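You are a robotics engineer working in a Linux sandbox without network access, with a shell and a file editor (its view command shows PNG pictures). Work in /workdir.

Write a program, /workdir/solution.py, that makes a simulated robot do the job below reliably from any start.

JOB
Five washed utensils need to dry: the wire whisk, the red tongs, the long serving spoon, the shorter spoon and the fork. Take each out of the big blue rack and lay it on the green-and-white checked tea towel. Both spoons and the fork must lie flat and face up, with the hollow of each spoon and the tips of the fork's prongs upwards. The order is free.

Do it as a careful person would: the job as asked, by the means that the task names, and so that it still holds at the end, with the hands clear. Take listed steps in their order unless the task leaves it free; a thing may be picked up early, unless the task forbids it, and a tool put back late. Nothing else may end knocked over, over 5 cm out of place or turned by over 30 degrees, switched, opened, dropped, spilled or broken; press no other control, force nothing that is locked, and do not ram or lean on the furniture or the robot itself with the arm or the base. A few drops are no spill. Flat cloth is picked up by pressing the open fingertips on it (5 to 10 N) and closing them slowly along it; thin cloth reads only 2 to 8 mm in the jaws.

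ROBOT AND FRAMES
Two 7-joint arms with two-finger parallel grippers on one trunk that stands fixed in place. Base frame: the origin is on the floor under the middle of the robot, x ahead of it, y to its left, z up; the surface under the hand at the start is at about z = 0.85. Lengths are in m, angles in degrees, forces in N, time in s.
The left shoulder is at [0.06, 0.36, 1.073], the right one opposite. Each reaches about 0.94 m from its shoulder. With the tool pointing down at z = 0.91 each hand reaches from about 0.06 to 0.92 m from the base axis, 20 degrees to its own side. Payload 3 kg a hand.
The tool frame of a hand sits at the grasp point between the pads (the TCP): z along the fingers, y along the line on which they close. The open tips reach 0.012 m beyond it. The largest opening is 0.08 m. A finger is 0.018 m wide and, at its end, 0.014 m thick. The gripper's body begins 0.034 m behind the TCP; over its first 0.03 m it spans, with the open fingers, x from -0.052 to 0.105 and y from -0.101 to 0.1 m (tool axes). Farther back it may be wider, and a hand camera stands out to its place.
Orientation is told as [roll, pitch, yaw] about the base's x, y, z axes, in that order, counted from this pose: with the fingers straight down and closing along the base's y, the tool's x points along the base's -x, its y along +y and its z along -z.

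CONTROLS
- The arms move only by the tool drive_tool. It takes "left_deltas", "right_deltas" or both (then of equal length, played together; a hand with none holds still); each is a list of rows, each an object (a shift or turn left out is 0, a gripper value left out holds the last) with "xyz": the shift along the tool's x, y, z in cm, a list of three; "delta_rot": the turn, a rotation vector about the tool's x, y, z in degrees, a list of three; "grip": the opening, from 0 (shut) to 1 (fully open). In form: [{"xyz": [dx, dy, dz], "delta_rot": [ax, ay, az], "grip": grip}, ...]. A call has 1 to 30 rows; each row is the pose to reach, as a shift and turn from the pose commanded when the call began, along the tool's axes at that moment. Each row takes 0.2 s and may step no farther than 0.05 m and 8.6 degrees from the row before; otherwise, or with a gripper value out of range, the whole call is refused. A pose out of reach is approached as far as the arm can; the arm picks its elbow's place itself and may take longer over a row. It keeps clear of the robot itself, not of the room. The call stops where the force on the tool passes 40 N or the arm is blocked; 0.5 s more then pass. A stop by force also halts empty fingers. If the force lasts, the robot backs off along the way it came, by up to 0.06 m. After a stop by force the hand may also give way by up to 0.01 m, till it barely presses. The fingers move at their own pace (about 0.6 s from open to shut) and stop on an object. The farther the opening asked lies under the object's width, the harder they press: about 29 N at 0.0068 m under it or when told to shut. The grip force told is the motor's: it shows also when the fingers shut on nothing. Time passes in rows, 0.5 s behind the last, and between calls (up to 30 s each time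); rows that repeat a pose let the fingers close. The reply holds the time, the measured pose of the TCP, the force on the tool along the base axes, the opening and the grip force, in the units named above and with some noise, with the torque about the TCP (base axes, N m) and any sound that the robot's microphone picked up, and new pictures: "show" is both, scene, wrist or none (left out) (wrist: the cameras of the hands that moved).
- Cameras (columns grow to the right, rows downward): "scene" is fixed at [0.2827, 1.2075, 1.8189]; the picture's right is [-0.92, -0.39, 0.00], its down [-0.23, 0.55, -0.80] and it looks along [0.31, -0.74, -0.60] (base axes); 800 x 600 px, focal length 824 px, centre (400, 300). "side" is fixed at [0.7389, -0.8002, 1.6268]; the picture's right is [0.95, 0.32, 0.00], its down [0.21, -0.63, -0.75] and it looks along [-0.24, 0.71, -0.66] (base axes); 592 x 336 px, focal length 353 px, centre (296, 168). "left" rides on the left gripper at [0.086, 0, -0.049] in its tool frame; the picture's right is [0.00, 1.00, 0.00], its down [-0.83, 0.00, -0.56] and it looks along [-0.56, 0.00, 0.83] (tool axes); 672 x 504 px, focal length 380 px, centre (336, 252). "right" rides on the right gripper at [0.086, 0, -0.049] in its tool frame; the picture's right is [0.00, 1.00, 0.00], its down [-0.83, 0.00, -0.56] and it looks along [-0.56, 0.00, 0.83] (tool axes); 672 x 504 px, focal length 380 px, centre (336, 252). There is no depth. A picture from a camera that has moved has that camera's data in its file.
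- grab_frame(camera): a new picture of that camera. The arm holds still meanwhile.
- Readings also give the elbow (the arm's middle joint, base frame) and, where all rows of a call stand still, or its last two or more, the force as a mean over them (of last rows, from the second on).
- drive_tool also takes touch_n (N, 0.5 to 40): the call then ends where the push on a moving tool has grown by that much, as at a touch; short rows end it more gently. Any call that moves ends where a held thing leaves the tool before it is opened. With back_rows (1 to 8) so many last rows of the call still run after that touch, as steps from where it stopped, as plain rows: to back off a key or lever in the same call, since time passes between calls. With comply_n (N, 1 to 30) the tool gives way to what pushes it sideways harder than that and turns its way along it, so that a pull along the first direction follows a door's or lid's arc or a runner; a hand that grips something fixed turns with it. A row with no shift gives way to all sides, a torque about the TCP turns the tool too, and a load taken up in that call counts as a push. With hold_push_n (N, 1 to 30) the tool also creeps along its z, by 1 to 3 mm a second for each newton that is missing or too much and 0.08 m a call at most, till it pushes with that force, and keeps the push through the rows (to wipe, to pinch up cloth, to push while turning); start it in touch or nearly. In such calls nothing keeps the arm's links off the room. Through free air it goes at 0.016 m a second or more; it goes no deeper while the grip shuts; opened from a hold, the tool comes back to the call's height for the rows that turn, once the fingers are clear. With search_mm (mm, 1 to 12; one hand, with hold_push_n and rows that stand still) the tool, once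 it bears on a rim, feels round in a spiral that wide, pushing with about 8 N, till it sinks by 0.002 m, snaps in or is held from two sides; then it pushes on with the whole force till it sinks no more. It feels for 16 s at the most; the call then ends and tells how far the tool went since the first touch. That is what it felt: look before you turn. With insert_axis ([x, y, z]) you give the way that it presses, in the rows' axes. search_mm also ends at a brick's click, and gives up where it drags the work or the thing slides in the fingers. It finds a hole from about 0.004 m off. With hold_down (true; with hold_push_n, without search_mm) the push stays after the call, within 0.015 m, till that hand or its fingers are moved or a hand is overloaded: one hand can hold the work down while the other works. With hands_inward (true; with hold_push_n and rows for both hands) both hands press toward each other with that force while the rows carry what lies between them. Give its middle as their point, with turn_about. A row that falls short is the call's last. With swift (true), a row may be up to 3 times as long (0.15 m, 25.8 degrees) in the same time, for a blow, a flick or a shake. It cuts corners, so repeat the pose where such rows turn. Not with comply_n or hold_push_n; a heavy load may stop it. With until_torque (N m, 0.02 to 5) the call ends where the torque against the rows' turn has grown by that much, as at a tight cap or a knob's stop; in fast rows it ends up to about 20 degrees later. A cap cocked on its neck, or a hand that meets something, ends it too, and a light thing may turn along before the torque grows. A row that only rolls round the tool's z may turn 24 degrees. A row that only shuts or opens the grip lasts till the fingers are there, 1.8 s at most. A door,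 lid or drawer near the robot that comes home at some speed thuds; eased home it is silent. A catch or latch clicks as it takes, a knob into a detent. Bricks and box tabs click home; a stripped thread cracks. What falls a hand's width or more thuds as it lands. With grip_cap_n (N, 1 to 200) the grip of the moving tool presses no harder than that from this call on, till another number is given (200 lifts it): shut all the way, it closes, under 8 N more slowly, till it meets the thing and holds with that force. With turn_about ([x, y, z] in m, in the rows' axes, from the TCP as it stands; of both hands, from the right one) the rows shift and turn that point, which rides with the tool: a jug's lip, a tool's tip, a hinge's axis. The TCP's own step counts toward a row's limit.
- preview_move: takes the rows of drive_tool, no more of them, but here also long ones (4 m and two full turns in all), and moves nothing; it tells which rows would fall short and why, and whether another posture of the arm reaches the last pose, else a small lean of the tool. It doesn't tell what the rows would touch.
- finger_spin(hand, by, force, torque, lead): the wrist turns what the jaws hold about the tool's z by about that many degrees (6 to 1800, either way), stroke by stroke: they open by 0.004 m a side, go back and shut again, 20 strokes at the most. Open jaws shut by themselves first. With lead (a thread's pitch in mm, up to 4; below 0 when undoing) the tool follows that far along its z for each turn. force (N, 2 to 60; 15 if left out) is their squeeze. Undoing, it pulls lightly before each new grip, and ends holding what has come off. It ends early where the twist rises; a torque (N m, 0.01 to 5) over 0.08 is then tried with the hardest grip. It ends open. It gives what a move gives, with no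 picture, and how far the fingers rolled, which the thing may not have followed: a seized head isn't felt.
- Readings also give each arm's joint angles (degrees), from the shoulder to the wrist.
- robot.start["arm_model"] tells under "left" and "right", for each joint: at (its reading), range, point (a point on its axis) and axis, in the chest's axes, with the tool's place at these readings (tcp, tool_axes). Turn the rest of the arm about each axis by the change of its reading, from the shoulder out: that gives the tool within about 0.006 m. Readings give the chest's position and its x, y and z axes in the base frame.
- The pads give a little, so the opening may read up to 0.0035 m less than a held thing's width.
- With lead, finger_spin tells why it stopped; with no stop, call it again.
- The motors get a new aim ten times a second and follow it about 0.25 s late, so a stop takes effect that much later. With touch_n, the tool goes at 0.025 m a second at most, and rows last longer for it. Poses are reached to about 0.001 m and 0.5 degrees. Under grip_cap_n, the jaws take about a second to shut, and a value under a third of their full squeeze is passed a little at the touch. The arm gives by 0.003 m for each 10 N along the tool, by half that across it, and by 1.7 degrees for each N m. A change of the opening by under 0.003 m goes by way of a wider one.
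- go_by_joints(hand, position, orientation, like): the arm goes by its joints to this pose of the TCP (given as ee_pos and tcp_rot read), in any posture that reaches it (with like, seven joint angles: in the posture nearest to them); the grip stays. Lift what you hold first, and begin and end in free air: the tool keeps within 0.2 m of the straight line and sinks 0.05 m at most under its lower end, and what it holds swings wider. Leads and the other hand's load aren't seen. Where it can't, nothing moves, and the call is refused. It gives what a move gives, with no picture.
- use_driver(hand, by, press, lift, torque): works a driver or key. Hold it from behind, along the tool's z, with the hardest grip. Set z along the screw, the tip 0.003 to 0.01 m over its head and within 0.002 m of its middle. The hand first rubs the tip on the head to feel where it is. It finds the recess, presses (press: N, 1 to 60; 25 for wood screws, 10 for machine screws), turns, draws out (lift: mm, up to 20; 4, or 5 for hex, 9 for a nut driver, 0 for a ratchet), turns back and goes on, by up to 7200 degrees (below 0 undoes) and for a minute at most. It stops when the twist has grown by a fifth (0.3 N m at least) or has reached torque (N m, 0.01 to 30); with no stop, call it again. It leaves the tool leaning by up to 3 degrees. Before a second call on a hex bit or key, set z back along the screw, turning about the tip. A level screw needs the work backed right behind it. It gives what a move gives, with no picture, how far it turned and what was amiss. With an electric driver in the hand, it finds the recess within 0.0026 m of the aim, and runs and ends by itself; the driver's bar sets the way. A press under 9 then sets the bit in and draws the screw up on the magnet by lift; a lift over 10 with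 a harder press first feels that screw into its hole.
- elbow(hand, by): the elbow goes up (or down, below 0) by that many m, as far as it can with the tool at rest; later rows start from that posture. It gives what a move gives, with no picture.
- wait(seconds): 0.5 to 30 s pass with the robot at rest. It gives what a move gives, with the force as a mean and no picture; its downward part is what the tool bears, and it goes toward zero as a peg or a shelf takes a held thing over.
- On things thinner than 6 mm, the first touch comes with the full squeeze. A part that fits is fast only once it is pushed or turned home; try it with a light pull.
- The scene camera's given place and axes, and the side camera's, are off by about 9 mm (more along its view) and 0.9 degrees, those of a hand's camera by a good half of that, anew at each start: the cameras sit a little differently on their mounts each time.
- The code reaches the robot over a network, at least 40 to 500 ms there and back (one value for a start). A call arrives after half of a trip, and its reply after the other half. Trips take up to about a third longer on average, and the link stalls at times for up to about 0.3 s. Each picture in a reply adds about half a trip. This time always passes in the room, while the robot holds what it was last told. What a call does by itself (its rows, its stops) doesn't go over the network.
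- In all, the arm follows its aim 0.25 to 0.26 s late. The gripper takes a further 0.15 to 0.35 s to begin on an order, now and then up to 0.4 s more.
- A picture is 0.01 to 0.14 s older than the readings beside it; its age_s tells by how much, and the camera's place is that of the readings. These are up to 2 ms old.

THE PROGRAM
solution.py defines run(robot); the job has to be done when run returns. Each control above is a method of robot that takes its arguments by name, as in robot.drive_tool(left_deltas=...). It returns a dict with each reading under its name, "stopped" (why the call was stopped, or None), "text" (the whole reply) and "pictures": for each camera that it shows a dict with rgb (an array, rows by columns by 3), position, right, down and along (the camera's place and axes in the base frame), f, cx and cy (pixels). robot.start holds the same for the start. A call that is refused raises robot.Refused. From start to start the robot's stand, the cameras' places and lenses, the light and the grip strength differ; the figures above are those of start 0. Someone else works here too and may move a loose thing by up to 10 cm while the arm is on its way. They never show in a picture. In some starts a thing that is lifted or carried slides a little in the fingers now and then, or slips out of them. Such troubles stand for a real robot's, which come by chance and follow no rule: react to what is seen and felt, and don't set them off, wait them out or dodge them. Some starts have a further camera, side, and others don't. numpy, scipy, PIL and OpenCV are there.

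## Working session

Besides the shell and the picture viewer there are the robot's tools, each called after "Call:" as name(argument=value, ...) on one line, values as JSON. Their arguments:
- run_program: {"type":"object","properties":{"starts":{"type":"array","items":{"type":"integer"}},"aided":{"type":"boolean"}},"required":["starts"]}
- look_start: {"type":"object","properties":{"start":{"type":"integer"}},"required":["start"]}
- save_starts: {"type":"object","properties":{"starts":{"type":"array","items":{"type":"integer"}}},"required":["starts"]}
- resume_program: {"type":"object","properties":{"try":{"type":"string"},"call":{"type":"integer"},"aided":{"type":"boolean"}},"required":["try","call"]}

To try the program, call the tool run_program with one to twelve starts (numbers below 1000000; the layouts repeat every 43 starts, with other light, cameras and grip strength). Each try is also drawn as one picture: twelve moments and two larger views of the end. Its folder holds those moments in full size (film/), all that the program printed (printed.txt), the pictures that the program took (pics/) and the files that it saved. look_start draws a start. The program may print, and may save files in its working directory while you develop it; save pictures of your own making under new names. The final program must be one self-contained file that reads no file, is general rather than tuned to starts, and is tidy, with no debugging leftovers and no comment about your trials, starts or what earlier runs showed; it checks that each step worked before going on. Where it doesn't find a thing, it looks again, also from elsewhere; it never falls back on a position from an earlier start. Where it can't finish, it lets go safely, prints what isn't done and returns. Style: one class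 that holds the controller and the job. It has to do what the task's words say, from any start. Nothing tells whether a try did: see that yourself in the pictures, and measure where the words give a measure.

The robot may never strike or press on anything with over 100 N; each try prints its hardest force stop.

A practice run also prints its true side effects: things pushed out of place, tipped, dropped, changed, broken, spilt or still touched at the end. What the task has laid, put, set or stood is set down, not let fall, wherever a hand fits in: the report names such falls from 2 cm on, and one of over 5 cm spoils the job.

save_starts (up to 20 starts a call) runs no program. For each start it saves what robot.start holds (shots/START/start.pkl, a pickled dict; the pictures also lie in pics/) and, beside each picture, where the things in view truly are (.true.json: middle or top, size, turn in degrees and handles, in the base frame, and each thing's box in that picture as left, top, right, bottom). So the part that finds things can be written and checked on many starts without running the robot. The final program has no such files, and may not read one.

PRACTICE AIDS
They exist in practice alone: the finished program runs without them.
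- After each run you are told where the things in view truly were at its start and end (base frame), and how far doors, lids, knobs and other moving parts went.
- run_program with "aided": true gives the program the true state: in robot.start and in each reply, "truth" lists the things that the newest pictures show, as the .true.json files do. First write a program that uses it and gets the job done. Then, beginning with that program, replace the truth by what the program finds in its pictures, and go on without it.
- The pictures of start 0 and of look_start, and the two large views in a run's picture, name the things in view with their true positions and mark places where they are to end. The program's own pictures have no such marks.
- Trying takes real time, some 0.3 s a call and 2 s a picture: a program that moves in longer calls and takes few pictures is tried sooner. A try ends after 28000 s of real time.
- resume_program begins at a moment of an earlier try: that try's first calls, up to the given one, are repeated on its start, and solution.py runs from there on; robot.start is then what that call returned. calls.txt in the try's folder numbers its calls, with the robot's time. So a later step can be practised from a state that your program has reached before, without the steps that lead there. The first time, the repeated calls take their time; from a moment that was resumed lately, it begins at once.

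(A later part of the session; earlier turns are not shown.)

```bash
cd /workdir; sed -n 760,1080p dev/main.py
```

```text
        return name in self.poses

    def glance(self, name):
        """Looks from above whether a utensil lies where it should; forgets its place if it isn't there."""
        before = self.poses.pop(name)
        view = self.look(before[:3], np.array([0, 0, 0.33]), self.towel[1] + 180)
        pose, score = refine([view], name, before, (0.005, 0.005, 0, 2, 0, 0))
        if score > SEEN:
            self.poses[name] = pose

    def inspect(self, name):
        """Looks from above and from both sides how a utensil lies; forgets its place if it isn't there."""
        before = self.poses.pop(name)
        head = spine(name, before)[-20]
        views, out = [self.look(before[:3], np.array([0, 0, 0.33]), self.towel[1] + 180)], azimuth("right", head)
        for yaw in before[3] + np.array([90, -90]):
            views.append(self.look(head, [0, 0, 0.21] - 0.18 * heading(yaw), out + np.clip(wrap(yaw - out, -135), -105, 190)))
        rests = resting_poses(name, before, self.ground(before))
        fits = [refine(views, name, rest, (0.005, 0.003, 0.003, 2, 2, 10)) for rest in rests]
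        fits += [refine(views, name, start, (0.005, 0.003, 0.006, 2, 4, 10))
                 for rest in rests[:2] for start in propped(name, rest)]
        pose, score = max(fits, key=lambda fit: fit[1] + 0.04 * (tilt(fit[0]) < MAX_TILT))  # flat and face up is likeliest
        if score > CONFIRMED:
            self.poses[name] = pose

    def is_done(self, name):
        """Whether the utensil was set down and is seen on the towel, flat and face up if it has to be."""
        return (name in self.laid and name in self.poses
                and np.mean(within(self.towel, spine(name, self.poses[name])) > 0) > 0.8
                and (name not in FACE_UP or tilt(self.poses[name]) < MAX_TILT))

    # ---- Choosing ----
    def ground(self, pose):
        return RACK_FLOOR_Z if within(self.rack, pose[:3]) > 0 else CLOTH_Z

    def obstacles(self, name):
        return np.vstack([walls(self.rack)] + [skin(other, pose) for other, pose in self.poses.items() if other != name])

    def cover(self, name, pose, with_hand=False):
        """What the utensil, or it and the hand letting it go, takes up of the towel's grid: low down, and higher up."""
        low = distance_to(name, pose, self.surface)
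        along, aside = ((self.surface - pose[:3]) @ heading(pose[3] + turn) for turn in (0, 90))
        if with_hand:
            ahead, aside = (along - GRIP_AT[name]) * (heading(pose[3]) @ heading(self.towel[1])), np.abs(aside)
            low = np.minimum(low, np.maximum(np.abs(ahead) - 0.01, aside - release_opening(name) / 2 - 0.014))
            high = np.maximum(np.abs(ahead + 0.025) - 0.035, aside - 0.101)
        else:
            strand = np.array(SHAPES[name][0]) / 1000
            high = np.where(np.interp(along, strand[:, 0], strand[:, 2] + strand[:, 4]) > 0.036, low, 1.0)
        return np.float32(np.clip(1 - np.array([low, high]) / 0.007, 0, 1))

    def find_spots(self, name):
        """For each lane across the towel and either way round, the best pose for the utensil and its cost."""
        middle, yaw, half_size = self.towel
        lengthwise, sideways = np.gradient(self.surface[..., 2], 0.004)
        inside = within(self.towel, self.surface)
        unevenness = np.minimum(sideways ** 2 + 0.05 * lengthwise ** 2, 0.4) + 5 * (self.surface[..., 2] - COUNTER_Z)
        unevenness = np.where(inside > 0.008, unevenness, 0)
        unevenness = np.mean([cv2.dilate(unevenness, np.ones((1, cells))) for cells in (1, 5, 9)], axis=0)  # folds shift
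        burden = NEEDS_LEVEL[name] * unevenness + np.clip(0.3 - 30 * inside, 0, 0.6)
        rack, spots = walls(self.rack), []
        for lane, facing in itertools.product(np.arange(0.012 - half_size[1], half_size[1] - 0.012, 0.004), (1, -1)):
            options = []
            for shift in (0.0, -0.015, 0.015, -0.03, 0.03):
                pose = np.array([*middle + lane * heading(yaw + 90) + shift * heading(yaw), yaw + 90 - 90 * facing, 0, 0])
                grip = hand_pose(pose, GRIP_AT[name], facing)
                if reachable(*grip) and clearance(*grip, MAX_OPENING, rack) > 0.005:
                    cover = self.cover(name, pose)[0]
                    ends = 0.3 + ((self.surface - pose[:3]) @ heading(yaw) / sections(name)[:, 0].max()) ** 2
                    weight = ends * cover / np.maximum(cover.sum(axis=1, keepdims=True), 1)
                    options.append((np.average(burden, weights=weight) + 0.1 * abs(shift), facing, pose))
            spots += sorted(options, key=lambda option: option[0])[:1]
        if not spots:
            raise RuntimeError("the towel is out of reach")
        return spots

    def choose_spot(self, name, facing=None):
        """The pose for this utensil that leaves the best places for the others, and the way round to hold it."""
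        names = [name] + [other for other in SHAPES if other != name and not self.is_done(other)]
        for other in set(names) - set(self.spots):
            self.spots[other] = self.find_spots(other)
        bare, handled = ([np.array([self.cover(other, pose, with_hand).ravel() for _, _, pose in self.spots[other]])
                          for other in names] for with_hand in (False, True))
        taken = sum((self.cover(other, pose).ravel() for other, pose in self.poses.items() if other != name),
                    np.zeros(bare[0].shape[1]))
        costs = [np.array([cost for cost, _, _ in self.spots[other]]) + 0.004 * covers @ taken
                 for other, covers in zip(names, handled)]
        if facing is not None:
            costs[0] += [way != facing for _, way, _ in self.spots[name]]
        index = cheapest(costs, lambda earlier, later: 0.004 * bare[earlier] @ handled[later].T)[0]
        return self.spots[name][index][1:]

    def choose_grasp(self, name, facing):
        """The grasp with the most room: (tool position, angles, opening, place along the utensil, facing), or None."""
        pose, obstacles, options = self.poses[name], self.obstacles(name), []
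        ground, own = self.ground(pose), skin(name, pose)
        best, slides = ((GRIP_AT_FACE_DOWN[name], (0.0, -0.01, 0.01)) if is_face_down(name, pose)
                        else (GRIP_AT[name], (0.0, -0.012, 0.012, -0.025, -0.04)))
        for way, slide in itertools.product((1, -1), slides):
            handle = handle_at(name, pose, best + slide)
            base = handle[2] - 0.009 if handle[2] > ground + 0.022 else ground  # it may be propped on something
            position, angles = hand_pose(np.array([*handle[:2], base, *pose[3:]]), 0.0, way)
            if not reachable(position, angles) or clearance(position, angles, None, own) < 0.006:
                continue
            for aside, play in itertools.product(np.arange(-0.028, 0.029, 0.004), (0.012, 0.008, 0.005)):
                opening = 2 * (half_width(name, best + slide) + abs(aside) + play)
                spot = position + aside * heading(pose[3] + 90)
                if opening <= MAX_OPENING and (room := clearance(spot, angles, opening, obstacles)) > 0.002:
                    cost = (0.03 * NEEDS_LEVEL[name] * (way != facing) + 0.7 * abs(slide) + abs(aside) - play
                            - 3 * min(room, 0.006) + 2 * max(0.2 - stretch("right", spot, angles), 0))
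                    options.append((cost, (spot, angles, opening, best + slide, way)))
        return min(options, key=lambda option: option[0])[1] if options else None

    def choose_pull(self, name):
        """The tool pose from which the shut fingers can draw the utensil away from the rack's wall, and how far."""
        pose, obstacles, options = self.poses[name], self.obstacles(name), []
        (middle, yaw, _), ground, own = self.rack, self.ground(pose), skin(name, pose)
        outward = max((yaw + turn for turn in (0, 90, 180, 270)), key=lambda way: (pose[:3] - middle) @ heading(way))
        to_wall = outward + 180 * (within(self.rack, pose[:3]) < 0)
        for pitch, slide, behind in itertools.product((-10, -18, -25), (0.0, -0.02, 0.02, -0.045, -0.07),
                                                      (0.016, 0.01, 0.0)):
            along = GRIP_AT[name] + slide
            reach = behind + half_width(name, along) if behind else 0.003
            position = np.array([*pose[:2], ground + tip_depth(pitch) + 0.001]) + along * heading(pose[3])
            position, angles = position + reach * heading(to_wall), np.array([to_wall, pitch, 0.0])
            way = max(0.125 - abs(within(self.rack, position) - RACK_WALL / 2), 0.03) + reach
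            if (reachable(position, angles) and clearance(position, angles, None, own) > 0.002
                    and all(clearance(position - share * way * heading(to_wall), angles, 0.0, obstacles) > 0.001
                            for share in (0.0, 0.3, 0.6))):
                options.append((0.2 * abs(slide) - 2 * behind - 0.0003 * pitch, (position, angles, way)))
        return min(options, key=lambda option: option[0])[1] if options else None

    # ---- The job ----
    def pull_clear(self, name, position, angles, way):
        """Sets the shut fingers behind or on a utensil that lies too near a wall, and draws it away."""
        del self.poses[name]
        if not (self.travel(position, angles, 0.0) and self.move_to_height(position[2] + 0.09)):
            return
        self.settle()
        if self.move(position + [0, 0, 0.004], angles, step=0.003, touch_n=2.5):
            self.feel_down(position[2] - 0.004, 2.5)
        if self.aim["right"][0][2] < position[2] + 0.002:
            self.move_to_height(self.aim["right"][0][2] + 0.002)
            self.move(self.aim["right"][0] - way * heading(angles[0]), step=0.005, touch_n=5)
        elif self.aim["right"][0][2] < position[2] + 0.032:
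            self.move(self.aim["right"][0] - 0.03 * heading(angles[0]), step=0.003, hold_push_n=2.5)
            self.settle()

    def pick(self, name, facing):
        """Grips the utensil and lifts it; gives the place along it and the way round that it is held."""
        position, angles, _, _, facing = self.choose_grasp(name, facing)
        if not (self.travel(position, angles, MAX_OPENING) and self.move(position + [0, 0, 0.07], angles, step=0.02)
                and self.still_there(name, self.picture())):
            return None
        grasp = self.choose_grasp(name, facing)
        if grasp is None or grasp[4] != facing:
            return None
        position, angles, opening, along, _ = grasp
        if not (self.move(position + [0, 0, 0.06], angles, opening, step=0.003)
                and self.move(position + [0, 0, 0.005], angles, step=0.005, touch_n=4)):
            return None
        if self.feel_down(position[2] - 0.006, 2.5):
            self.move_to_height(self.aim["right"][0][2] + (0.0015 if within(self.rack, position) > 0 else 0.003))
        self.origin = self.aim["right"]
        self.laid.discard(name)
        self.set_fingers(0.0)
        if self.opening() > EMPTY:
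            self.lifted.add(name)
        if not self.holds(name):
            return None
        lifted = self.move_to_height(position[2] + 0.02, step=0.005) and self.rise()
        return (along, facing) if lifted and self.holds(name) else None

    def carry(self, position, angles, hand="right"):
        """Takes what the hand holds to above a point, high over the rack's rim."""
        here, turned = self.aim[hand]
        if not self.move(in_reach(hand, [*here[:2], CARRY_Z], turned), hand=hand) and self.stopped:
            return False
        return self.travel([*position[:2], CARRY_Z], angles, hand=hand)

    def turn_over(self, name, facing):
        """Passes the face-down utensil to the left hand, which takes it from its other side."""
        lying, (gripped, gripped_angles) = np.array([*self.poses[name][:5], 180.0]), self.origin
        giving, across = np.array([LEAN, 0.0, 90.0]), heading(gripped_angles[0] + 90)
        turn = rotation(giving) @ rotation(gripped_angles).T
        grip = handle_at(name, lying, GRIP_AT[name]) - gripped
        position = MEETING + turn @ (grip - grip @ across * across)
        axes = turn @ frame(lying) @ rotation(hand_pose(np.zeros(6), 0.0, facing)[1])
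        taking = Rotation.from_matrix(axes @ TOOL_DOWN).as_euler("ZYX", degrees=True)
        if not (self.carry(MEETING - [0, 0.1, 0], (LEAN, 0, 0)) and self.travel(MEETING, giving) and self.holds(name)
                and self.travel(position - 0.15 * axes[:, 2], taking, 0.04, "left")
                and self.move(position - 0.05 * axes[:, 2], taking, hand="left")):
            return False
        self.settle()
        if self.move(MEETING, giving) and self.move(position, taking, step=0.004, hand="left", touch_n=4):
            self.set_fingers(0.0, "left")
        giver, taker = ("right", "left") if self.holds(name, "left") else ("left", "right")
        self.set_fingers(0.04, giver)
        self.move(self.aim[giver][0] - 0.08 * rotation(self.aim[giver][1])[:, 2], step=0.015, hand=giver)
        self.park(giver)
        self.travel(MEETING + 0.25 * (SHOULDER[taker] - MEETING) * [1, 1, 0], (0, 0, 0), hand=taker)
        return self.holds(name, "left")

    def set_down(self, name, along, facing, hand):
        """Carries the held utensil to its place on the towel and lets it go there; tells whether that worked."""
        _, pose = self.choose_spot(name, facing)
        position, angles = hand_pose(pose, along, facing)
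        if hand == "left":
            self.origin = position, angles
        if not (self.travel(position, angles, hand=hand) and self.holds(name, hand)
                and self.move(position + [0, 0, 0.07], angles, step=0.03, hand=hand) and self.holds(name, hand)):
            return False
        self.settle()
        self.move(position + [0, 0, 0.006], angles, step=0.005, hand=hand, touch_n=3)
        for force in (2.5, 5, 9):
            touched = self.feel_down(position[2] - 0.01, force, hand)
            if not touched or self.aim[hand][0][2] < position[2] + 0.008:
                break
        if not (touched and self.holds(name, hand)):
            return False
        self.move_to_height(self.aim[hand][0][2] + 0.001, hand)
        self.release(release_opening(name), hand)
        self.poses[name] = pose
        return True

    def take_over(self, name, along, facing):
        """Takes the utensil in the right hand to its place on the towel; tells whether that worked."""
        if is_face_down(name, self.poses[name]):
            return self.turn_over(name, facing) and self.set_down(name, GRIP_AT[name], facing, "left")
        way = [self.rack[0], self.towel[0]] if within(self.rack, self.origin[0]) > 0 else [self.towel[0]]
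        return (all(self.carry(point, (self.towel[1] + 180, LEAN, 0)) and self.holds(name) for point in way)
                and self.set_down(name, along, facing, "right"))

    def transfer(self, name, facing):
        """Moves one utensil to the towel and looks at the result."""
        hold = self.pick(name, facing)
        done = hold and self.take_over(name, *hold)
        self.let_go(name)
        self.park("left")
        if done:
            self.laid.add(name)
            self.glance(name)
        else:
            self.poses.pop(name, None)

    def pat_flat(self, name):
        """Presses lightly on the handle of a laid spoon that has rocked onto the side of its bowl, and looks again."""
        if not self.is_done(name) or abs(self.poses[name][5]) < ROCKED_TILT:
            return
        handle, yaw = handle_at(name, self.poses[name], GRIP_AT[name] - 0.02), self.poses[name][3]
        position, angles = handle + [0, 0, tip_depth(LEAN)], (wrap(yaw, self.towel[1] + 90, 180), LEAN, 0)
        if self.travel(position, angles, 0.0) and self.move(position + [0, 0, 0.05], angles, step=0.02):
            self.settle()
            if self.move(position + [0, 0, 0.01], angles, step=0.004, touch_n=2):
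                self.feel_down(position[2] - 0.012, 2)
            self.move_to_height(position[2] + 0.012, step=0.002)
        self.inspect(name)

    def next_step(self, tries):
        """Moves the first utensil that can be gripped, else makes room round one; gives its name, if there is one."""
        waiting = sorted((name for name in SHAPES if name in self.poses and not self.is_done(name) and tries[name] < MAX_TRIES),
                         key=lambda name: tries[name] // 3)
        for name in waiting:
            if self.choose_grasp(name, 1):
                self.transfer(name, self.choose_spot(name)[0])
                return name
        for name in waiting:
            if pull := self.choose_pull(name):
                self.pull_clear(name, *pull)
                return name
        return None

    def review(self):
        """Looks whether the towel and what was laid on it still lie as they should."""
        middle, yaw, _ = self.towel
        view = self.look(middle, np.array([0, 0, 0.46]), yaw + 180)
        seen = outline([view], plane(middle, 0, (0.33, 0.33), 0.002), GREEN)
        if seen is not None and np.linalg.norm(seen[0] - middle) > 0.025:
            self.map_towel(seen[0])
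        for name in filter(self.is_done, SHAPES):
            if name in FACE_UP:
                self.inspect(name)
                self.pat_flat(name)
            else:
                self.glance(name)
        self.poses = {name: self.poses[name] for name in filter(self.is_done, SHAPES)}

    def work(self):
        self.park("left")
        rack = self.locate("rack", RACK_RIM_Z, BLUE)
        self.map_towel(self.locate("towel", CLOTH_Z, GREEN))
        self.find_rack(rack)
        tries = dict.fromkeys(SHAPES, 0)
        for _ in range(4):
            self.survey()
            while name := self.next_step(tries):
                tries[name] += 1
                if name not in self.poses:
                    self.survey()
            self.review()
            if all(map(self.is_done, SHAPES)):
                return

    def run(self):
        try:
            self.work()
        except Exception as trouble:  # whatever it is, the hands must still let go
            print("Stopped early:", trouble)
        self.let_go()
        self.park("right")
        left = [name for name in SHAPES if not self.is_done(name)]
        print("Not laid on the towel: " + ", ".join(left) if left else "All five utensils lie on the towel.")


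def run(robot):
    DryingJob(robot).run()
```

```bash
cd /workdir; cat dev/harness.py; cat dev/build.sh; cat dev/brief.py; nproc; free -g
```

```text
# ======== practice harness ========
import pickle as _pk, time as _time, traceback as _tb
np.set_printoptions(precision=4, suppress=True, linewidth=200)
_R = [None]; LIMIT = [1100]
def log(*a):
    with open('log.txt', 'a') as f: print(f'[{len(_R[0].calls) - 1 if _R[0] else 0}]', *a, file=f)
def _short(x):
    if isinstance(x, np.ndarray): return np.array2string(x.round(3) if x.shape != (6,) else np.append(x[:3].round(4), x[3:].round(1)), separator=',').replace(' ', '')
    if isinstance(x, dict): return '{' + ' '.join(f'{k}:{_short(v)}' for k, v in x.items()) + '}' if 'colour' not in x else 'view'
    if isinstance(x, (list, tuple)): return '(' + ' '.join(map(_short, x)) + ')'
    return f'{x:.4g}' if isinstance(x, float) else str(x)
class _Rec:
    def __init__(s, robot):
        s._r = robot; s.start = robot.start; s.Refused = robot.Refused; s.calls = [('start', {}, robot.start)]; s.truth = {}; s.notes = []
        s.see(robot.start)
    def see(s, out):
        for t in out.get('truth') or []:
            if t['name'] in SHAPES or 'towel' in t['name'] or 'rack' in t['name']:
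                o = s.truth.get(t['name'])
                held = out.get('right_grip_force', 9) > 3 and out.get('right_gripper_width', 1) > 0.002 and out.get('right_ee_pos') and np.linalg.norm(np.subtract(out['right_ee_pos'], t['centre'])) < 0.08
                if o and not (held and abs(o.get('tilt', 0) - t.get('tilt', 0)) < 4) and (np.abs(np.subtract(o['centre'], t['centre'])).max() > 0.004 or abs(wrap(o.get('yaw',0) - t.get('yaw',0))) > 3 or abs(o.get('tilt',0) - t.get('tilt',0)) > 4):
                    log('  TRUTH', t['name'], o['centre'], o.get('yaw',0), '->', t['centre'], t.get('yaw',0), 'tilt', t.get('tilt',0))
                s.truth[t['name']] = t
    def __getattr__(s, name):
        def call(**kw):
            try: out = getattr(s._r, name)(**kw)
            except s.Refused as e: log('  REFUSED', name, str(e)[:200]); raise
            s.calls.append((name, kw, out)); s.see(out)
            if out.get('clock', 0) > LIMIT[0]: raise KeyboardInterrupt('practice run too long')
            if out.get('stopped'): log('  STOP', out['stopped'].split(': ')[-1][:36], out['right_ee_pos'], out['right_ft_force'], out['right_gripper_width'])
            if name != 'elbow' and 'out of reach' in out.get('text', ''): log('  SHORT', out['text'].split('as far as the arm can: ')[1].split(chr(10))[0][:90].replace(' (1 is at the shoulder)', ''))
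            return out
        return call
def _wrap(owner, name):
    fn = getattr(owner, name) if owner else globals()[name]
    def inner(*a, **k):
        t = _time.process_time()
        try: out = fn(*a, **k)
        except Exception: log(_tb.format_exc()); raise
        extra = ''
        if owner: extra = f'z={a[0].pose()[0][2]:.4f} w={a[0].opening():.4f}'
        if name == 'map_towel': extra = _short(a[0].towel) + _short(a[0].mount * 1000)
        if name == 'search': extra = ' '.join(f'{k}:{v[1]:.2f}' for k, v in out.items()); _R[0].notes.append((len(_R[0].calls), name, {}, out)); log(name, extra, '|', _short({k: v[0] for k, v in out.items()})); return out
        if name == 'find_rack': extra = _short(a[0].rack)
        if name in ('inspect', 'glance'): extra = 'LOST' if a[1] not in a[0].poses else 'done' if a[0].is_done(a[1]) else 'waiting'
        log(name, _short([x for x in a if isinstance(x, (str, int, float))]), '->', _short(out), extra, f'{_time.process_time() - t:.1f}s')
        _R[0].notes.append((len(_R[0].calls), name, {k: v for k, v in vars(a[0]).items() if k in ('mount', 'rack', 'towel')} if owner else {}, dict(a[0].poses) if owner else {}))
        return out
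    setattr(owner, name, inner) if owner else globals().__setitem__(name, inner)
for _n in 'map_towel find_rack choose_spot pick set_down inspect glance turn_over pull_clear choose_pull relax work'.split():
    if hasattr(DryingJob, _n): _wrap(DryingJob, _n)
_wrap(None, 'search')
_refine = refine
def refine(views, name, pose, spread, *a, **k):
    out = _refine(views, name, pose, spread, *a, **k)
    import sys
    if sys._getframe(1).f_code.co_name in ('still_there', 'inspect', 'glance') or sys._getframe(2).f_code.co_name in ('still_there', 'inspect', 'glance'):
        t = _R[0].truth.get(name)
        log('  fit', name, _short(out), *(['true', t['centre'], t['yaw'], t['tilt']] if t else []))
    return out
_run = run
def run(robot):
    rec = _R[0] = _Rec(robot); t0 = _time.process_time()
    try: _run(rec)
    except Exception: log(_tb.format_exc()); raise
    finally:
        log('END', 'clock', [o['clock'] for _, _, o in rec.calls if 'clock' in o][-1], 'cpu', round(_time.process_time() - t0), {n: rec.truth[n]['tilt'] for n in SHAPES if n in rec.truth})
        for _, _, out in rec.calls:
            for p in (out.get('pictures') or {}).values():
                p['jpg'] = cv2.imencode('.jpg', p['rgb'], [cv2.IMWRITE_JPEG_QUALITY, 98, cv2.IMWRITE_JPEG_SAMPLING_FACTOR, cv2.IMWRITE_JPEG_SAMPLING_FACTOR_444])[1]; del p['rgb']
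        _pk.dump(rec.calls, open('rec.pkl', 'wb')); _pk.dump(rec.notes, open('notes.pkl', 'wb'))
#!/bin/sh
cd /workdir
if [ "$1" = final ]; then cp dev/main.py solution.py; else cat dev/main.py dev/harness.py $1 > solution.py; fi
import sys,glob,re
for d in sorted(glob.glob('runs/'+sys.argv[1]+'_*')):
    L=open(d+'/log.txt').read().splitlines(); print('==',d[5:],L[-1][:150]); n=0
    for l in L:
        m=re.search(r'TRUTH (.*?) \[(.*?)\] (\S+) -> \[(.*?)\] (\S+) tilt (\S+)',l); show=False
        if m:
            a,b=[list(map(float,m[i].split(','))) for i in (2,4)]
            show=max(abs(x-y) for x,y in zip(a,b))>0.012 or float(m[6])>8
        elif 'STOP' in l: show='changed by as' not in l
        elif re.search(r'\] (pick|set_down|turn_over).*-> (None|False)|\] (pull_clear|turn_over|relax)|SHORT|DROP|Traceback|Error',l) or ('] search' in l and int(l[1:l.index(']')])>30) or 'LOST' in l: show=True
        if show:
            n+=1
            if n<=int(sys.argv[2] if len(sys.argv)>2 else 14): print('  ',re.sub(r' +',' ',l)[:140])
    if n>14: print('   ...',n,'lines')
2
               total        used        free      shared  buff/cache   available
Mem:               3           0           2           0           0           3
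Swap:              0           0           0
```

```bash
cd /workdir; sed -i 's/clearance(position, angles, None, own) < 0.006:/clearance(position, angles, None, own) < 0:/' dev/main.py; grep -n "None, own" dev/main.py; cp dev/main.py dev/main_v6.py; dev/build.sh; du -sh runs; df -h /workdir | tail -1
```

```text
862:            if not reachable(position, angles) or clearance(position, angles, None, own) < 0:
886:            if (reachable(position, angles) and clearance(position, angles, None, own) > 0.002
763M	runs
/dev/vda        252G  2.5G   79G   4% /
```

Call:
run_program(starts=[27,28,29,30,31,32,33,34,35], aided=true)

```text
start 27: the program ran to its end; ended at 586 s after 293 calls; force stops 0; side effects: none; picture: runs/019_start27/film.png
truly, at the start (base frame, m): whisk middle [0.58, -0.48, 0.89], turned -90.0 degrees; checked tea towel middle [0.424, 0.0, 0.858]; tongs middle [0.525, -0.475, 0.878], turned -90.0 degrees; serving spoon middle [0.44, -0.48, 0.874], turned -90.0 degrees; spoon middle [0.37, -0.48, 0.872], turned -90.0 degrees; fork middle [0.3, -0.48, 0.874], turned -90.0 degrees; tumbler middle [0.74, 0.05, 0.896], turned -90.0 degrees; blue cup rack middle [0.44, -0.5, 0.901], turned -90.0 degrees; mug middle [0.78, 0.202, 0.897], turned -90.0 degrees; espresso cup middle [0.73, -0.1, 0.878], turned -110.0 degrees; milk pan middle [0.58, 0.44, 0.899], turned 90.0 degrees; wine glass middle [0.79, -0.21, 0.952], turned -90.0 degrees; side plate middle [0.86, -0.06, 1.52], turned -113.0 degrees; side plate middle [0.86, -0.06, 1.526], turned -69.0 degrees; red sink plug middle [0.91, 0.07, 0.866], turned -90.0 degrees; side plate middle [0.86, -0.06, 1.532], turned -88.0 degrees
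truly, at the end (base frame, m): whisk middle [0.436, -0.132, 0.878], turned 6.0 degrees; checked tea towel middle [0.424, -0.002, 0.856]; tongs middle [0.42, 0.027, 0.867], turned 7.0 degrees; serving spoon middle [0.401, 0.154, 0.862], turned 7.0 degrees; spoon middle [0.399, -0.095, 0.861], turned -170.0 degrees; fork middle [0.38, 0.112, 0.863], turned -174.0 degrees; blue cup rack middle [0.44, -0.5, 0.901], turned -90.0 degrees; tea-stained mug middle [0.512, 0.56, 0.897], turned 85.0 degrees
truly, parts that move: middle bench drawer slides from 0 (shut) to 400 (open) mm: 0 at the start, 0 to 0 on the way, 0 at the end; right bench drawer slides from 0 (shut) to 400 (open) mm: 0 at the start, 0 to 0 on the way, 0 at the end; spray bottle trigger turns from 0 (shut) to 20 (open) degrees: -0 at the start, -0 to -0 on the way, -0 at the end; left bench drawer slides from 0 (shut) to 400 (open) mm: 0 at the start, 0 to 0 on the way, 0 at the end
All five utensils lie on the towel.

start 28: the program ran to its end; ended at 460 s after 217 calls; force stops 0; side effects: none; picture: runs/019_start28/film.png
truly, at the start (base frame, m): whisk middle [0.63, -0.43, 0.89], turned -90.0 degrees; checked tea towel middle [0.474, 0.05, 0.858]; tongs middle [0.575, -0.425, 0.878], turned -90.0 degrees; serving spoon middle [0.49, -0.43, 0.874], turned -90.0 degrees; spoon middle [0.42, -0.43, 0.872], turned -90.0 degrees; fork middle [0.35, -0.43, 0.874], turned -90.0 degrees; blue cup rack middle [0.49, -0.45, 0.901], turned -90.0 degrees; tumbler middle [0.79, 0.1, 0.896], turned -90.0 degrees; espresso cup middle [0.78, -0.05, 0.878], turned -110.0 degrees
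truly, at the end (base frame, m): whisk middle [0.479, -0.083, 0.878], turned 5.0 degrees; checked tea towel middle [0.474, 0.049, 0.855]; tongs middle [0.465, 0.073, 0.867], turned 7.0 degrees; serving spoon middle [0.454, 0.198, 0.862], turned 5.0 degrees; spoon middle [0.446, -0.044, 0.86], turned -175.0 degrees; fork middle [0.433, 0.158, 0.863], turned -175.0 degrees; blue cup rack middle [0.49, -0.45, 0.901], turned -90.0 degrees; tea-stained mug middle [0.562, 0.61, 0.897], turned 85.0 degrees
truly, parts that move: middle bench drawer slides from 0 (shut) to 400 (open) mm: 0 at the start, 0 to 0 on the way, 0 at the end; right bench drawer slides from 0 (shut) to 400 (open) mm: 0 at the start, 0 to 0 on the way, 0 at the end; spray bottle trigger turns from 0 (shut) to 20 (open) degrees: -0 at the start, -0 to -0 on the way, -0 at the end; left bench drawer slides from 0 (shut) to 400 (open) mm: 0 at the start, 0 to 0 on the way, 0 at the end
All five utensils lie on the towel.

start 29: the program ran to its end; ended at 471 s after 218 calls; force stops 0; side effects: none; picture: runs/019_start29/film.png
truly, at the start (base frame, m): whisk middle [0.63, -0.43, 0.89], turned -90.0 degrees; checked tea towel middle [0.474, 0.05, 0.858]; tongs middle [0.575, -0.425, 0.878], turned -90.0 degrees; serving spoon middle [0.49, -0.43, 0.874], turned -90.0 degrees; spoon middle [0.42, -0.43, 0.872], turned -90.0 degrees; fork middle [0.35, -0.43, 0.874], turned -90.0 degrees; blue cup rack middle [0.49, -0.45, 0.901], turned -90.0 degrees; tumbler middle [0.79, 0.1, 0.896], turned -90.0 degrees; mug middle [0.83, 0.252, 0.897], turned -90.0 degrees; espresso cup middle [0.78, -0.05, 0.878], turned -110.0 degrees; wine glass middle [0.84, -0.16, 0.952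], turned -90.0 degrees; milk pan middle [0.63, 0.49, 0.899], turned 90.0 degrees; spray bottle trigger middle [0.97, -0.483, 1.075], turned to -0.0 degrees (shut 0.0, open 20.0); used side plate middle [0.86, -0.3, 0.86], turned -90.0 degrees
truly, at the end (base frame, m): whisk middle [0.483, -0.087, 0.877], turned -174.0 degrees; checked tea towel middle [0.474, 0.045, 0.855]; tongs middle [0.465, 0.068, 0.867], turned 9.0 degrees; serving spoon middle [0.454, 0.212, 0.862], turned 5.0 degrees; spoon middle [0.426, 0.162, 0.86], turned -174.0 degrees; fork middle [0.512, -0.038, 0.863], turned -173.0 degrees; blue cup rack middle [0.49, -0.45, 0.901], turned -90.0 degrees; tea-stained mug middle [0.562, 0.61, 0.897], turned 85.0 degrees
truly, parts that move: spray bottle trigger turns from 0 (shut) to 20 (open) degrees: -0 at the start, -0 to -0 on the way, -0 at the end; middle bench drawer slides from 0 (shut) to 400 (open) mm: 0 at the start, 0 to 0 on the way, 0 at the end; right bench drawer slides from 0 (shut) to 400 (open) mm: 0 at the start, 0 to 0 on the way, 0 at the end; left bench drawer slides from 0 (shut) to 400 (open) mm: 0 at the start, 0 to 0 on the way, 0 at the end
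All five utensils lie on the towel.

start 30: the program ran to its end; ended at 574 s after 313 calls; force stops 0; side effects: none; picture: runs/019_start30/film.png
truly, at the start (base frame, m): whisk middle [0.63, -0.33, 0.89], turned -90.0 degrees; checked tea towel middle [0.474, 0.15, 0.858]; tongs middle [0.575, -0.325, 0.878], turned -90.0 degrees; serving spoon middle [0.49, -0.33, 0.874], turned -90.0 degrees; spoon middle [0.42, -0.33, 0.872], turned -90.0 degrees; fork middle [0.35, -0.33, 0.874], turned -90.0 degrees; blue cup rack middle [0.49, -0.35, 0.901], turned -90.0 degrees; tumbler middle [0.79, 0.2, 0.896], turned -90.0 degrees; mug middle [0.83, 0.352, 0.897], turned -90.0 degrees; milk pan middle [0.63, 0.59, 0.899], turned 90.0 degrees; espresso cup middle [0.78, 0.05, 0.878], turned -110.0 degrees
truly, at the end (base frame, m): whisk middle [0.694, -0.307, 0.888], turned -95.0 degrees; checked tea towel middle [0.474, 0.148, 0.856]; tongs middle [0.466, 0.167, 0.867], turned 7.0 degrees; serving spoon middle [0.45, 0.304, 0.863], turned 5.0 degrees; spoon middle [0.444, 0.054, 0.86], turned -176.0 degrees; fork middle [0.426, 0.262, 0.863], turned -175.0 degrees; blue cup rack middle [0.49, -0.35, 0.901], turned -90.0 degrees; tea-stained mug middle [0.562, 0.71, 0.897], turned 85.0 degrees
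truly, parts that move: middle bench drawer slides from 0 (shut) to 400 (open) mm: 0 at the start, 0 to 0 on the way, 0 at the end; spray bottle trigger turns from 0 (shut) to 20 (open) degrees: -0 at the start, -0 to -0 on the way, -0 at the end
Not laid on the towel: whisk

start 31: the program ran to its end; ended at 563 s after 301 calls; force stops 0; side effects: none; picture: runs/019_start31/film.png
truly, at the start (base frame, m): whisk middle [0.63, -0.33, 0.89], turned -90.0 degrees; checked tea towel middle [0.474, 0.15, 0.858]; tongs middle [0.575, -0.325, 0.878], turned -90.0 degrees; serving spoon middle [0.49, -0.33, 0.874], turned -90.0 degrees; spoon middle [0.42, -0.33, 0.872], turned -90.0 degrees; fork middle [0.35, -0.33, 0.874], turned -90.0 degrees; blue cup rack middle [0.49, -0.35, 0.901], turned -90.0 degrees; tumbler middle [0.79, 0.2, 0.896], turned -90.0 degrees; espresso cup middle [0.78, 0.05, 0.878], turned -110.0 degrees; saucer middle [0.825, -0.476, 0.879], turned -89.0 degrees; saucer middle [0.825, -0.475, 0.872], turned -78.0 degrees; mug middle [0.83, 0.352, 0.897], turned -90.0 degrees; saucer middle [0.825, -0.475, 0.866], turned -93.0 degrees; spray bottle trigger middle [0.97, -0.383, 1.075], turned to -0.0 degrees (shut 0.0, open 20.0); saucer middle [0.825, -0.475, 0.86], turned -75.0 degrees; wine glass middle [0.84, -0.06, 0.952], turned -90.0 degrees
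truly, at the end (base frame, m): whisk middle [0.489, 0.017, 0.867], turned 10.0 degrees; checked tea towel middle [0.473, 0.148, 0.856]; tongs middle [0.476, 0.175, 0.867], turned 7.0 degrees; serving spoon middle [0.449, 0.303, 0.862], turned 6.0 degrees; spoon middle [0.426, 0.267, 0.861], turned -178.0 degrees; fork middle [0.47, 0.059, 0.865], turned -174.0 degrees; blue cup rack middle [0.49, -0.35, 0.901], turned -90.0 degrees
truly, parts that move: spray bottle trigger turns from 0 (shut) to 20 (open) degrees: -0 at the start, -0 to -0 on the way, -0 at the end; middle bench drawer slides from 0 (shut) to 400 (open) mm: 0 at the start, 0 to 0 on the way, 0 at the end; right bench drawer slides from 0 (shut) to 400 (open) mm: 0 at the start, 0 to 0 on the way, 0 at the end
All five utensils lie on the towel.

start 32: the program ran to its end; ended at 597 s after 277 calls; force stops 0; side effects: none; picture: runs/019_start32/film.png
truly, at the start (base frame, m): whisk middle [0.63, -0.43, 0.89], turned -90.0 degrees; checked tea towel middle [0.474, 0.05, 0.858]; tongs middle [0.575, -0.425, 0.878], turned -90.0 degrees; serving spoon middle [0.49, -0.43, 0.874], turned -90.0 degrees; spoon middle [0.42, -0.43, 0.872], turned -90.0 degrees; fork middle [0.35, -0.43, 0.874], turned -90.0 degrees; blue cup rack middle [0.49, -0.45, 0.901], turned -90.0 degrees
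truly, at the end (base frame, m): whisk middle [0.488, -0.081, 0.878], turned 6.0 degrees; checked tea towel middle [0.475, 0.045, 0.856]; tongs middle [0.473, 0.071, 0.867], turned 6.0 degrees; serving spoon middle [0.455, 0.169, 0.862], turned -174.0 degrees; spoon middle [0.423, 0.204, 0.861], turned 3.0 degrees; fork middle [0.458, -0.041, 0.863], turned -173.0 degrees; blue cup rack middle [0.49, -0.45, 0.901], turned -90.0 degrees; tea-stained mug middle [0.562, 0.61, 0.897], turned 85.0 degrees
truly, parts that move: middle bench drawer slides from 0 (shut) to 400 (open) mm: 0 at the start, 0 to 0 on the way, 0 at the end; right bench drawer slides from 0 (shut) to 400 (open) mm: 0 at the start, 0 to 0 on the way, 0 at the end; spray bottle trigger turns from 0 (shut) to 20 (open) degrees: -0 at the start, -0 to -0 on the way, -0 at the end; left bench drawer slides from 0 (shut) to 400 (open) mm: 0 at the start, 0 to 0 on the way, 0 at the end
All five utensils lie on the towel.

start 33: the program ran to its end; ended at 504 s after 263 calls; force stops 0; side effects: none; picture: runs/019_start33/film.png
truly, at the start (base frame, m): whisk middle [0.63, -0.43, 0.89], turned -90.0 degrees; checked tea towel middle [0.474, 0.05, 0.858]; tongs middle [0.575, -0.425, 0.878], turned -90.0 degrees; serving spoon middle [0.49, -0.43, 0.874], turned -90.0 degrees; spoon middle [0.42, -0.43, 0.872], turned -90.0 degrees; fork middle [0.35, -0.43, 0.874], turned -90.0 degrees; blue cup rack middle [0.49, -0.45, 0.901], turned -90.0 degrees; middle bench drawer middle [0.418, 0.06, 0.713], slid to 0.0 (shut 0.0, open 0.4)
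truly, at the end (base frame, m): whisk middle [0.481, -0.083, 0.878], turned 5.0 degrees; checked tea towel middle [0.472, 0.053, 0.855]; tongs middle [0.481, 0.077, 0.867], turned 9.0 degrees; serving spoon middle [0.455, 0.169, 0.862], turned -173.0 degrees; spoon middle [0.447, -0.047, 0.86], turned -174.0 degrees; fork middle [0.42, 0.206, 0.863], turned 7.0 degrees; blue cup rack middle [0.49, -0.45, 0.901], turned -90.0 degrees; tea-stained mug middle [0.562, 0.61, 0.897], turned 85.0 degrees
truly, parts that move: middle bench drawer slides from 0 (shut) to 400 (open) mm: 0 at the start, 0 to 0 on the way, 0 at the end; right bench drawer slides from 0 (shut) to 400 (open) mm: 0 at the start, 0 to 0 on the way, 0 at the end; spray bottle trigger turns from 0 (shut) to 20 (open) degrees: -0 at the start, -0 to -0 on the way, -0 at the end; left bench drawer slides from 0 (shut) to 400 (open) mm: 0 at the start, 0 to 0 on the way, 0 at the end
All five utensils lie on the towel.

start 34: the program did not end by itself; ended at 1103 s after 517 calls; force stops 0; side effects: serving spoon tipped; picture: runs/019_start34/film.png
truly, at the start (base frame, m): whisk middle [0.63, -0.43, 0.89], turned -90.0 degrees; checked tea towel middle [0.474, 0.05, 0.858]; tongs middle [0.575, -0.425, 0.878], turned -90.0 degrees; serving spoon middle [0.49, -0.43, 0.874], turned -90.0 degrees; spoon middle [0.42, -0.43, 0.872], turned -90.0 degrees; fork middle [0.35, -0.43, 0.874], turned -90.0 degrees; blue cup rack middle [0.49, -0.45, 0.901], turned -90.0 degrees; middle bench drawer middle [0.418, 0.06, 0.713], slid to 0.0 (shut 0.0, open 0.4)
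truly, at the end (base frame, m): whisk middle [0.486, -0.078, 0.878], turned 5.0 degrees; checked tea towel middle [0.472, 0.05, 0.855]; tongs middle [0.483, 0.075, 0.867], turned 7.0 degrees; serving spoon middle [0.429, -0.134, 0.864], turned -1.0 degrees; spoon middle [0.447, -0.044, 0.86], turned -174.0 degrees; fork middle [0.498, 0.173, 0.863], turned -173.0 degrees; blue cup rack middle [0.49, -0.45, 0.901], turned -90.0 degrees; tea-stained mug middle [0.562, 0.61, 0.897], turned 85.0 degrees
truly, parts that move: middle bench drawer slides from 0 (shut) to 400 (open) mm: 0 at the start, 0 to 0 on the way, 0 at the end; right bench drawer slides from 0 (shut) to 400 (open) mm: 0 at the start, 0 to 0 on the way, 0 at the end; spray bottle trigger turns from 0 (shut) to 20 (open) degrees: -0 at the start, -0 to -0 on the way, -0 at the end; left bench drawer slides from 0 (shut) to 400 (open) mm: 0 at the start, 0 to 0 on the way, 0 at the end
Traceback (most recent call last):
  File "solution.py", line 1141, in run
    try: _run(rec)
         ~~~~^^^^^
  File "solution.py", line 1075, in run
    DryingJob(robot).run()
    ~~~~~~~~~~~~~~~~~~~~^^
  File "solution.py", line 1065, in run
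    self.work()
    ~~~~~~~~~^^
  File "solution.py", line 1115, in inner
    try: out = fn(*a, **k)
               ~~^^^^^^^^^
  File "solution.py", line 1054, in work
    self.survey()
    ~~~~~~~~~~~^^
  File "solution.py", line 750, in survey
    self.confirm(self.search_rack(self.view_rack(self.rack[0], turn)) if in_rack
                                  ~~~~~~~~~~~~~~^^^^^^^^^^^^^^^^^^^^
  File "solution.py", line 699, in view_rack
    self.look(floor, np.array([0, 0, 0.48]), 90 + turn)][::-1]
    ~~~~~~~~~^^^^^^^^^^^^^^^^^^^^^^^^^^^^^^^^^^^^^^^^^^
  File "solution.py", line 661, in look
    self.travel(*viewing_pose(target, eye, yaw), MAX_OPENING)
    ~~~~~~~~~~~^^^^^^^^^^^^^^^^^^^^^^^^^^^^^^^^^^^^^^^^^^^^^^
  File "solution.py", line 593, in travel
    self.relax(above, angles, hand)
    ~~~~~~~~~~^^^^^^^^^^^^^^^^^^^^^
  File "solution.py", line 1115, in inner
    try: out = fn(*a, **k)
               ~~^^^^^^^^^
  File "solution.py", line 581, in relax
    self.robot.go_by_joints(hand=hand, position=position.tolist(), like=[float(angle) for angle in posture],
    ~~~~~~~~~~~~~~~~~~~~~~~^^^^^^^^^^^^^^^^^^^^^^^^^^^^^^^^^^^^^^^^^^^^^^^^^^^^^^^^^^^^^^^^^^^^^^^^^^^^^^^^^
  File "solution.py", line 1106, in call
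    if out.get('clock', 0) > LIMIT[0]: raise KeyboardInterrupt('practice run too long')
                                       ^^^^^^^^^^^^^^^^^^^^^^^^^^^^^^^^^^^^^^^^^^^^^^^^
KeyboardInterrupt: practice run too long

start 35: the program did not end by itself; ended at 1103 s after 541 calls; force stops 0; side effects: none; picture: runs/019_start35/film.png
truly, at the start (base frame, m): whisk middle [0.63, -0.43, 0.89], turned -90.0 degrees; checked tea towel middle [0.474, 0.05, 0.858]; tongs middle [0.575, -0.425, 0.878], turned -90.0 degrees; serving spoon middle [0.49, -0.43, 0.874], turned -90.0 degrees; spoon middle [0.42, -0.43, 0.872], turned -90.0 degrees; fork middle [0.35, -0.43, 0.874], turned -90.0 degrees; blue cup rack middle [0.49, -0.45, 0.901], turned -90.0 degrees; tumbler middle [0.79, 0.1, 0.896], turned -90.0 degrees; espresso cup middle [0.78, -0.05, 0.878], turned -110.0 degrees; mug middle [0.83, 0.252, 0.897], turned -90.0 degrees; milk pan middle [0.63, 0.49, 0.899], turned 90.0 degrees; wine glass middle [0.84, -0.16, 0.952], turned -90.0 degrees
truly, at the end (base frame, m): whisk middle [0.442, -0.079, 0.866], turned 150.0 degrees; checked tea towel middle [0.474, 0.049, 0.856]; tongs middle [0.469, 0.075, 0.867], turned 6.0 degrees; serving spoon middle [0.451, 0.22, 0.863], turned 6.0 degrees; spoon middle [0.51, -0.035, 0.861], turned 6.0 degrees; fork middle [0.434, 0.177, 0.863], turned -174.0 degrees; espresso cup middle [0.78, -0.05, 0.878], turned -110.0 degrees; wine glass middle [0.84, -0.16, 0.952], turned -90.0 degrees; tumbler middle [0.79, 0.1, 0.896], turned -90.0 degrees; blue cup rack middle [0.49, -0.45, 0.901], turned -90.0 degrees; used side plate middle [0.86, -0.3, 0.86], turned -90.0 degrees; middle bench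 drawer middle [0.418, 0.06, 0.713], slid to 0.0 (shut 0.0, open 0.4); tea-stained mug middle [0.562, 0.61, 0.897], turned 85.0 degrees; tablet dish middle [0.97, -0.08, 0.873], turned -90.0 degrees; dishwasher tablet middle [0.97, -0.08, 0.865], turned -90.0 degrees
truly, parts that move: middle bench drawer slides from 0 (shut) to 400 (open) mm: 0 at the start, 0 to 0 on the way, 0 at the end; right bench drawer slides from 0 (shut) to 400 (open) mm: 0 at the start, 0 to 0 on the way, 0 at the end; spray bottle trigger turns from 0 (shut) to 20 (open) degrees: -0 at the start, -0 to -0 on the way, -0 at the end; left bench drawer slides from 0 (shut) to 400 (open) mm: 0 at the start, 0 to 0 on the way, 0 at the end
Traceback (most recent call last):
  File "solution.py", line 1141, in run
    try: _run(rec)
         ~~~~^^^^^
  File "solution.py", line 1075, in run
    DryingJob(robot).run()
    ~~~~~~~~~~~~~~~~~~~~^^
  File "solution.py", line 1065, in run
    self.work()
    ~~~~~~~~~^^
  File "solution.py", line 1115, in inner
    try: out = fn(*a, **k)
               ~~^^^^^^^^^
  File "solution.py", line 1059, in work
    self.review()
    ~~~~~~~~~~~^^
  File "solution.py", line 1041, in review
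    self.inspect(name)
    ~~~~~~~~~~~~^^^^^^
  File "solution.py", line 1115, in inner
    try: out = fn(*a, **k)
               ~~^^^^^^^^^
  File "solution.py", line 776, in inspect
    views.append(self.look(head, [0, 0, 0.21] - 0.18 * heading(yaw), out + np.clip(wrap(yaw - out, -135), -105, 190)))
                 ~~~~~~~~~^^^^^^^^^^^^^^^^^^^^^^^^^^^^^^^^^^^^^^^^^^^^^^^^^^^^^^^^^^^^^^^^^^^^^^^^^^^^^^^^^^^^^^^^^^^
  File "solution.py", line 661, in look
    self.travel(*viewing_pose(target, eye, yaw), MAX_OPENING)
    ~~~~~~~~~~~^^^^^^^^^^^^^^^^^^^^^^^^^^^^^^^^^^^^^^^^^^^^^^
  File "solution.py", line 591, in travel
    arrived = not self.twisted[hand] and self.move(above, angles, opening, hand=hand)
                                         ~~~~~~~~~^^^^^^^^^^^^^^^^^^^^^^^^^^^^^^^^^^^
  File "solution.py", line 544, in move
    self.state = self.robot.drive_tool(**{hand + "_deltas": rows}, **options)
                 ~~~~~~~~~~~~~~~~~~~~~^^^^^^^^^^^^^^^^^^^^^^^^^^^^^^^^^^^^^^^
  File "solution.py", line 1106, in call
    if out.get('clock', 0) > LIMIT[0]: raise KeyboardInterrupt('practice run too long')
                                       ^^^^^^^^^^^^^^^^^^^^^^^^^^^^^^^^^^^^^^^^^^^^^^^^
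KeyboardInterrupt: practice run too long
```

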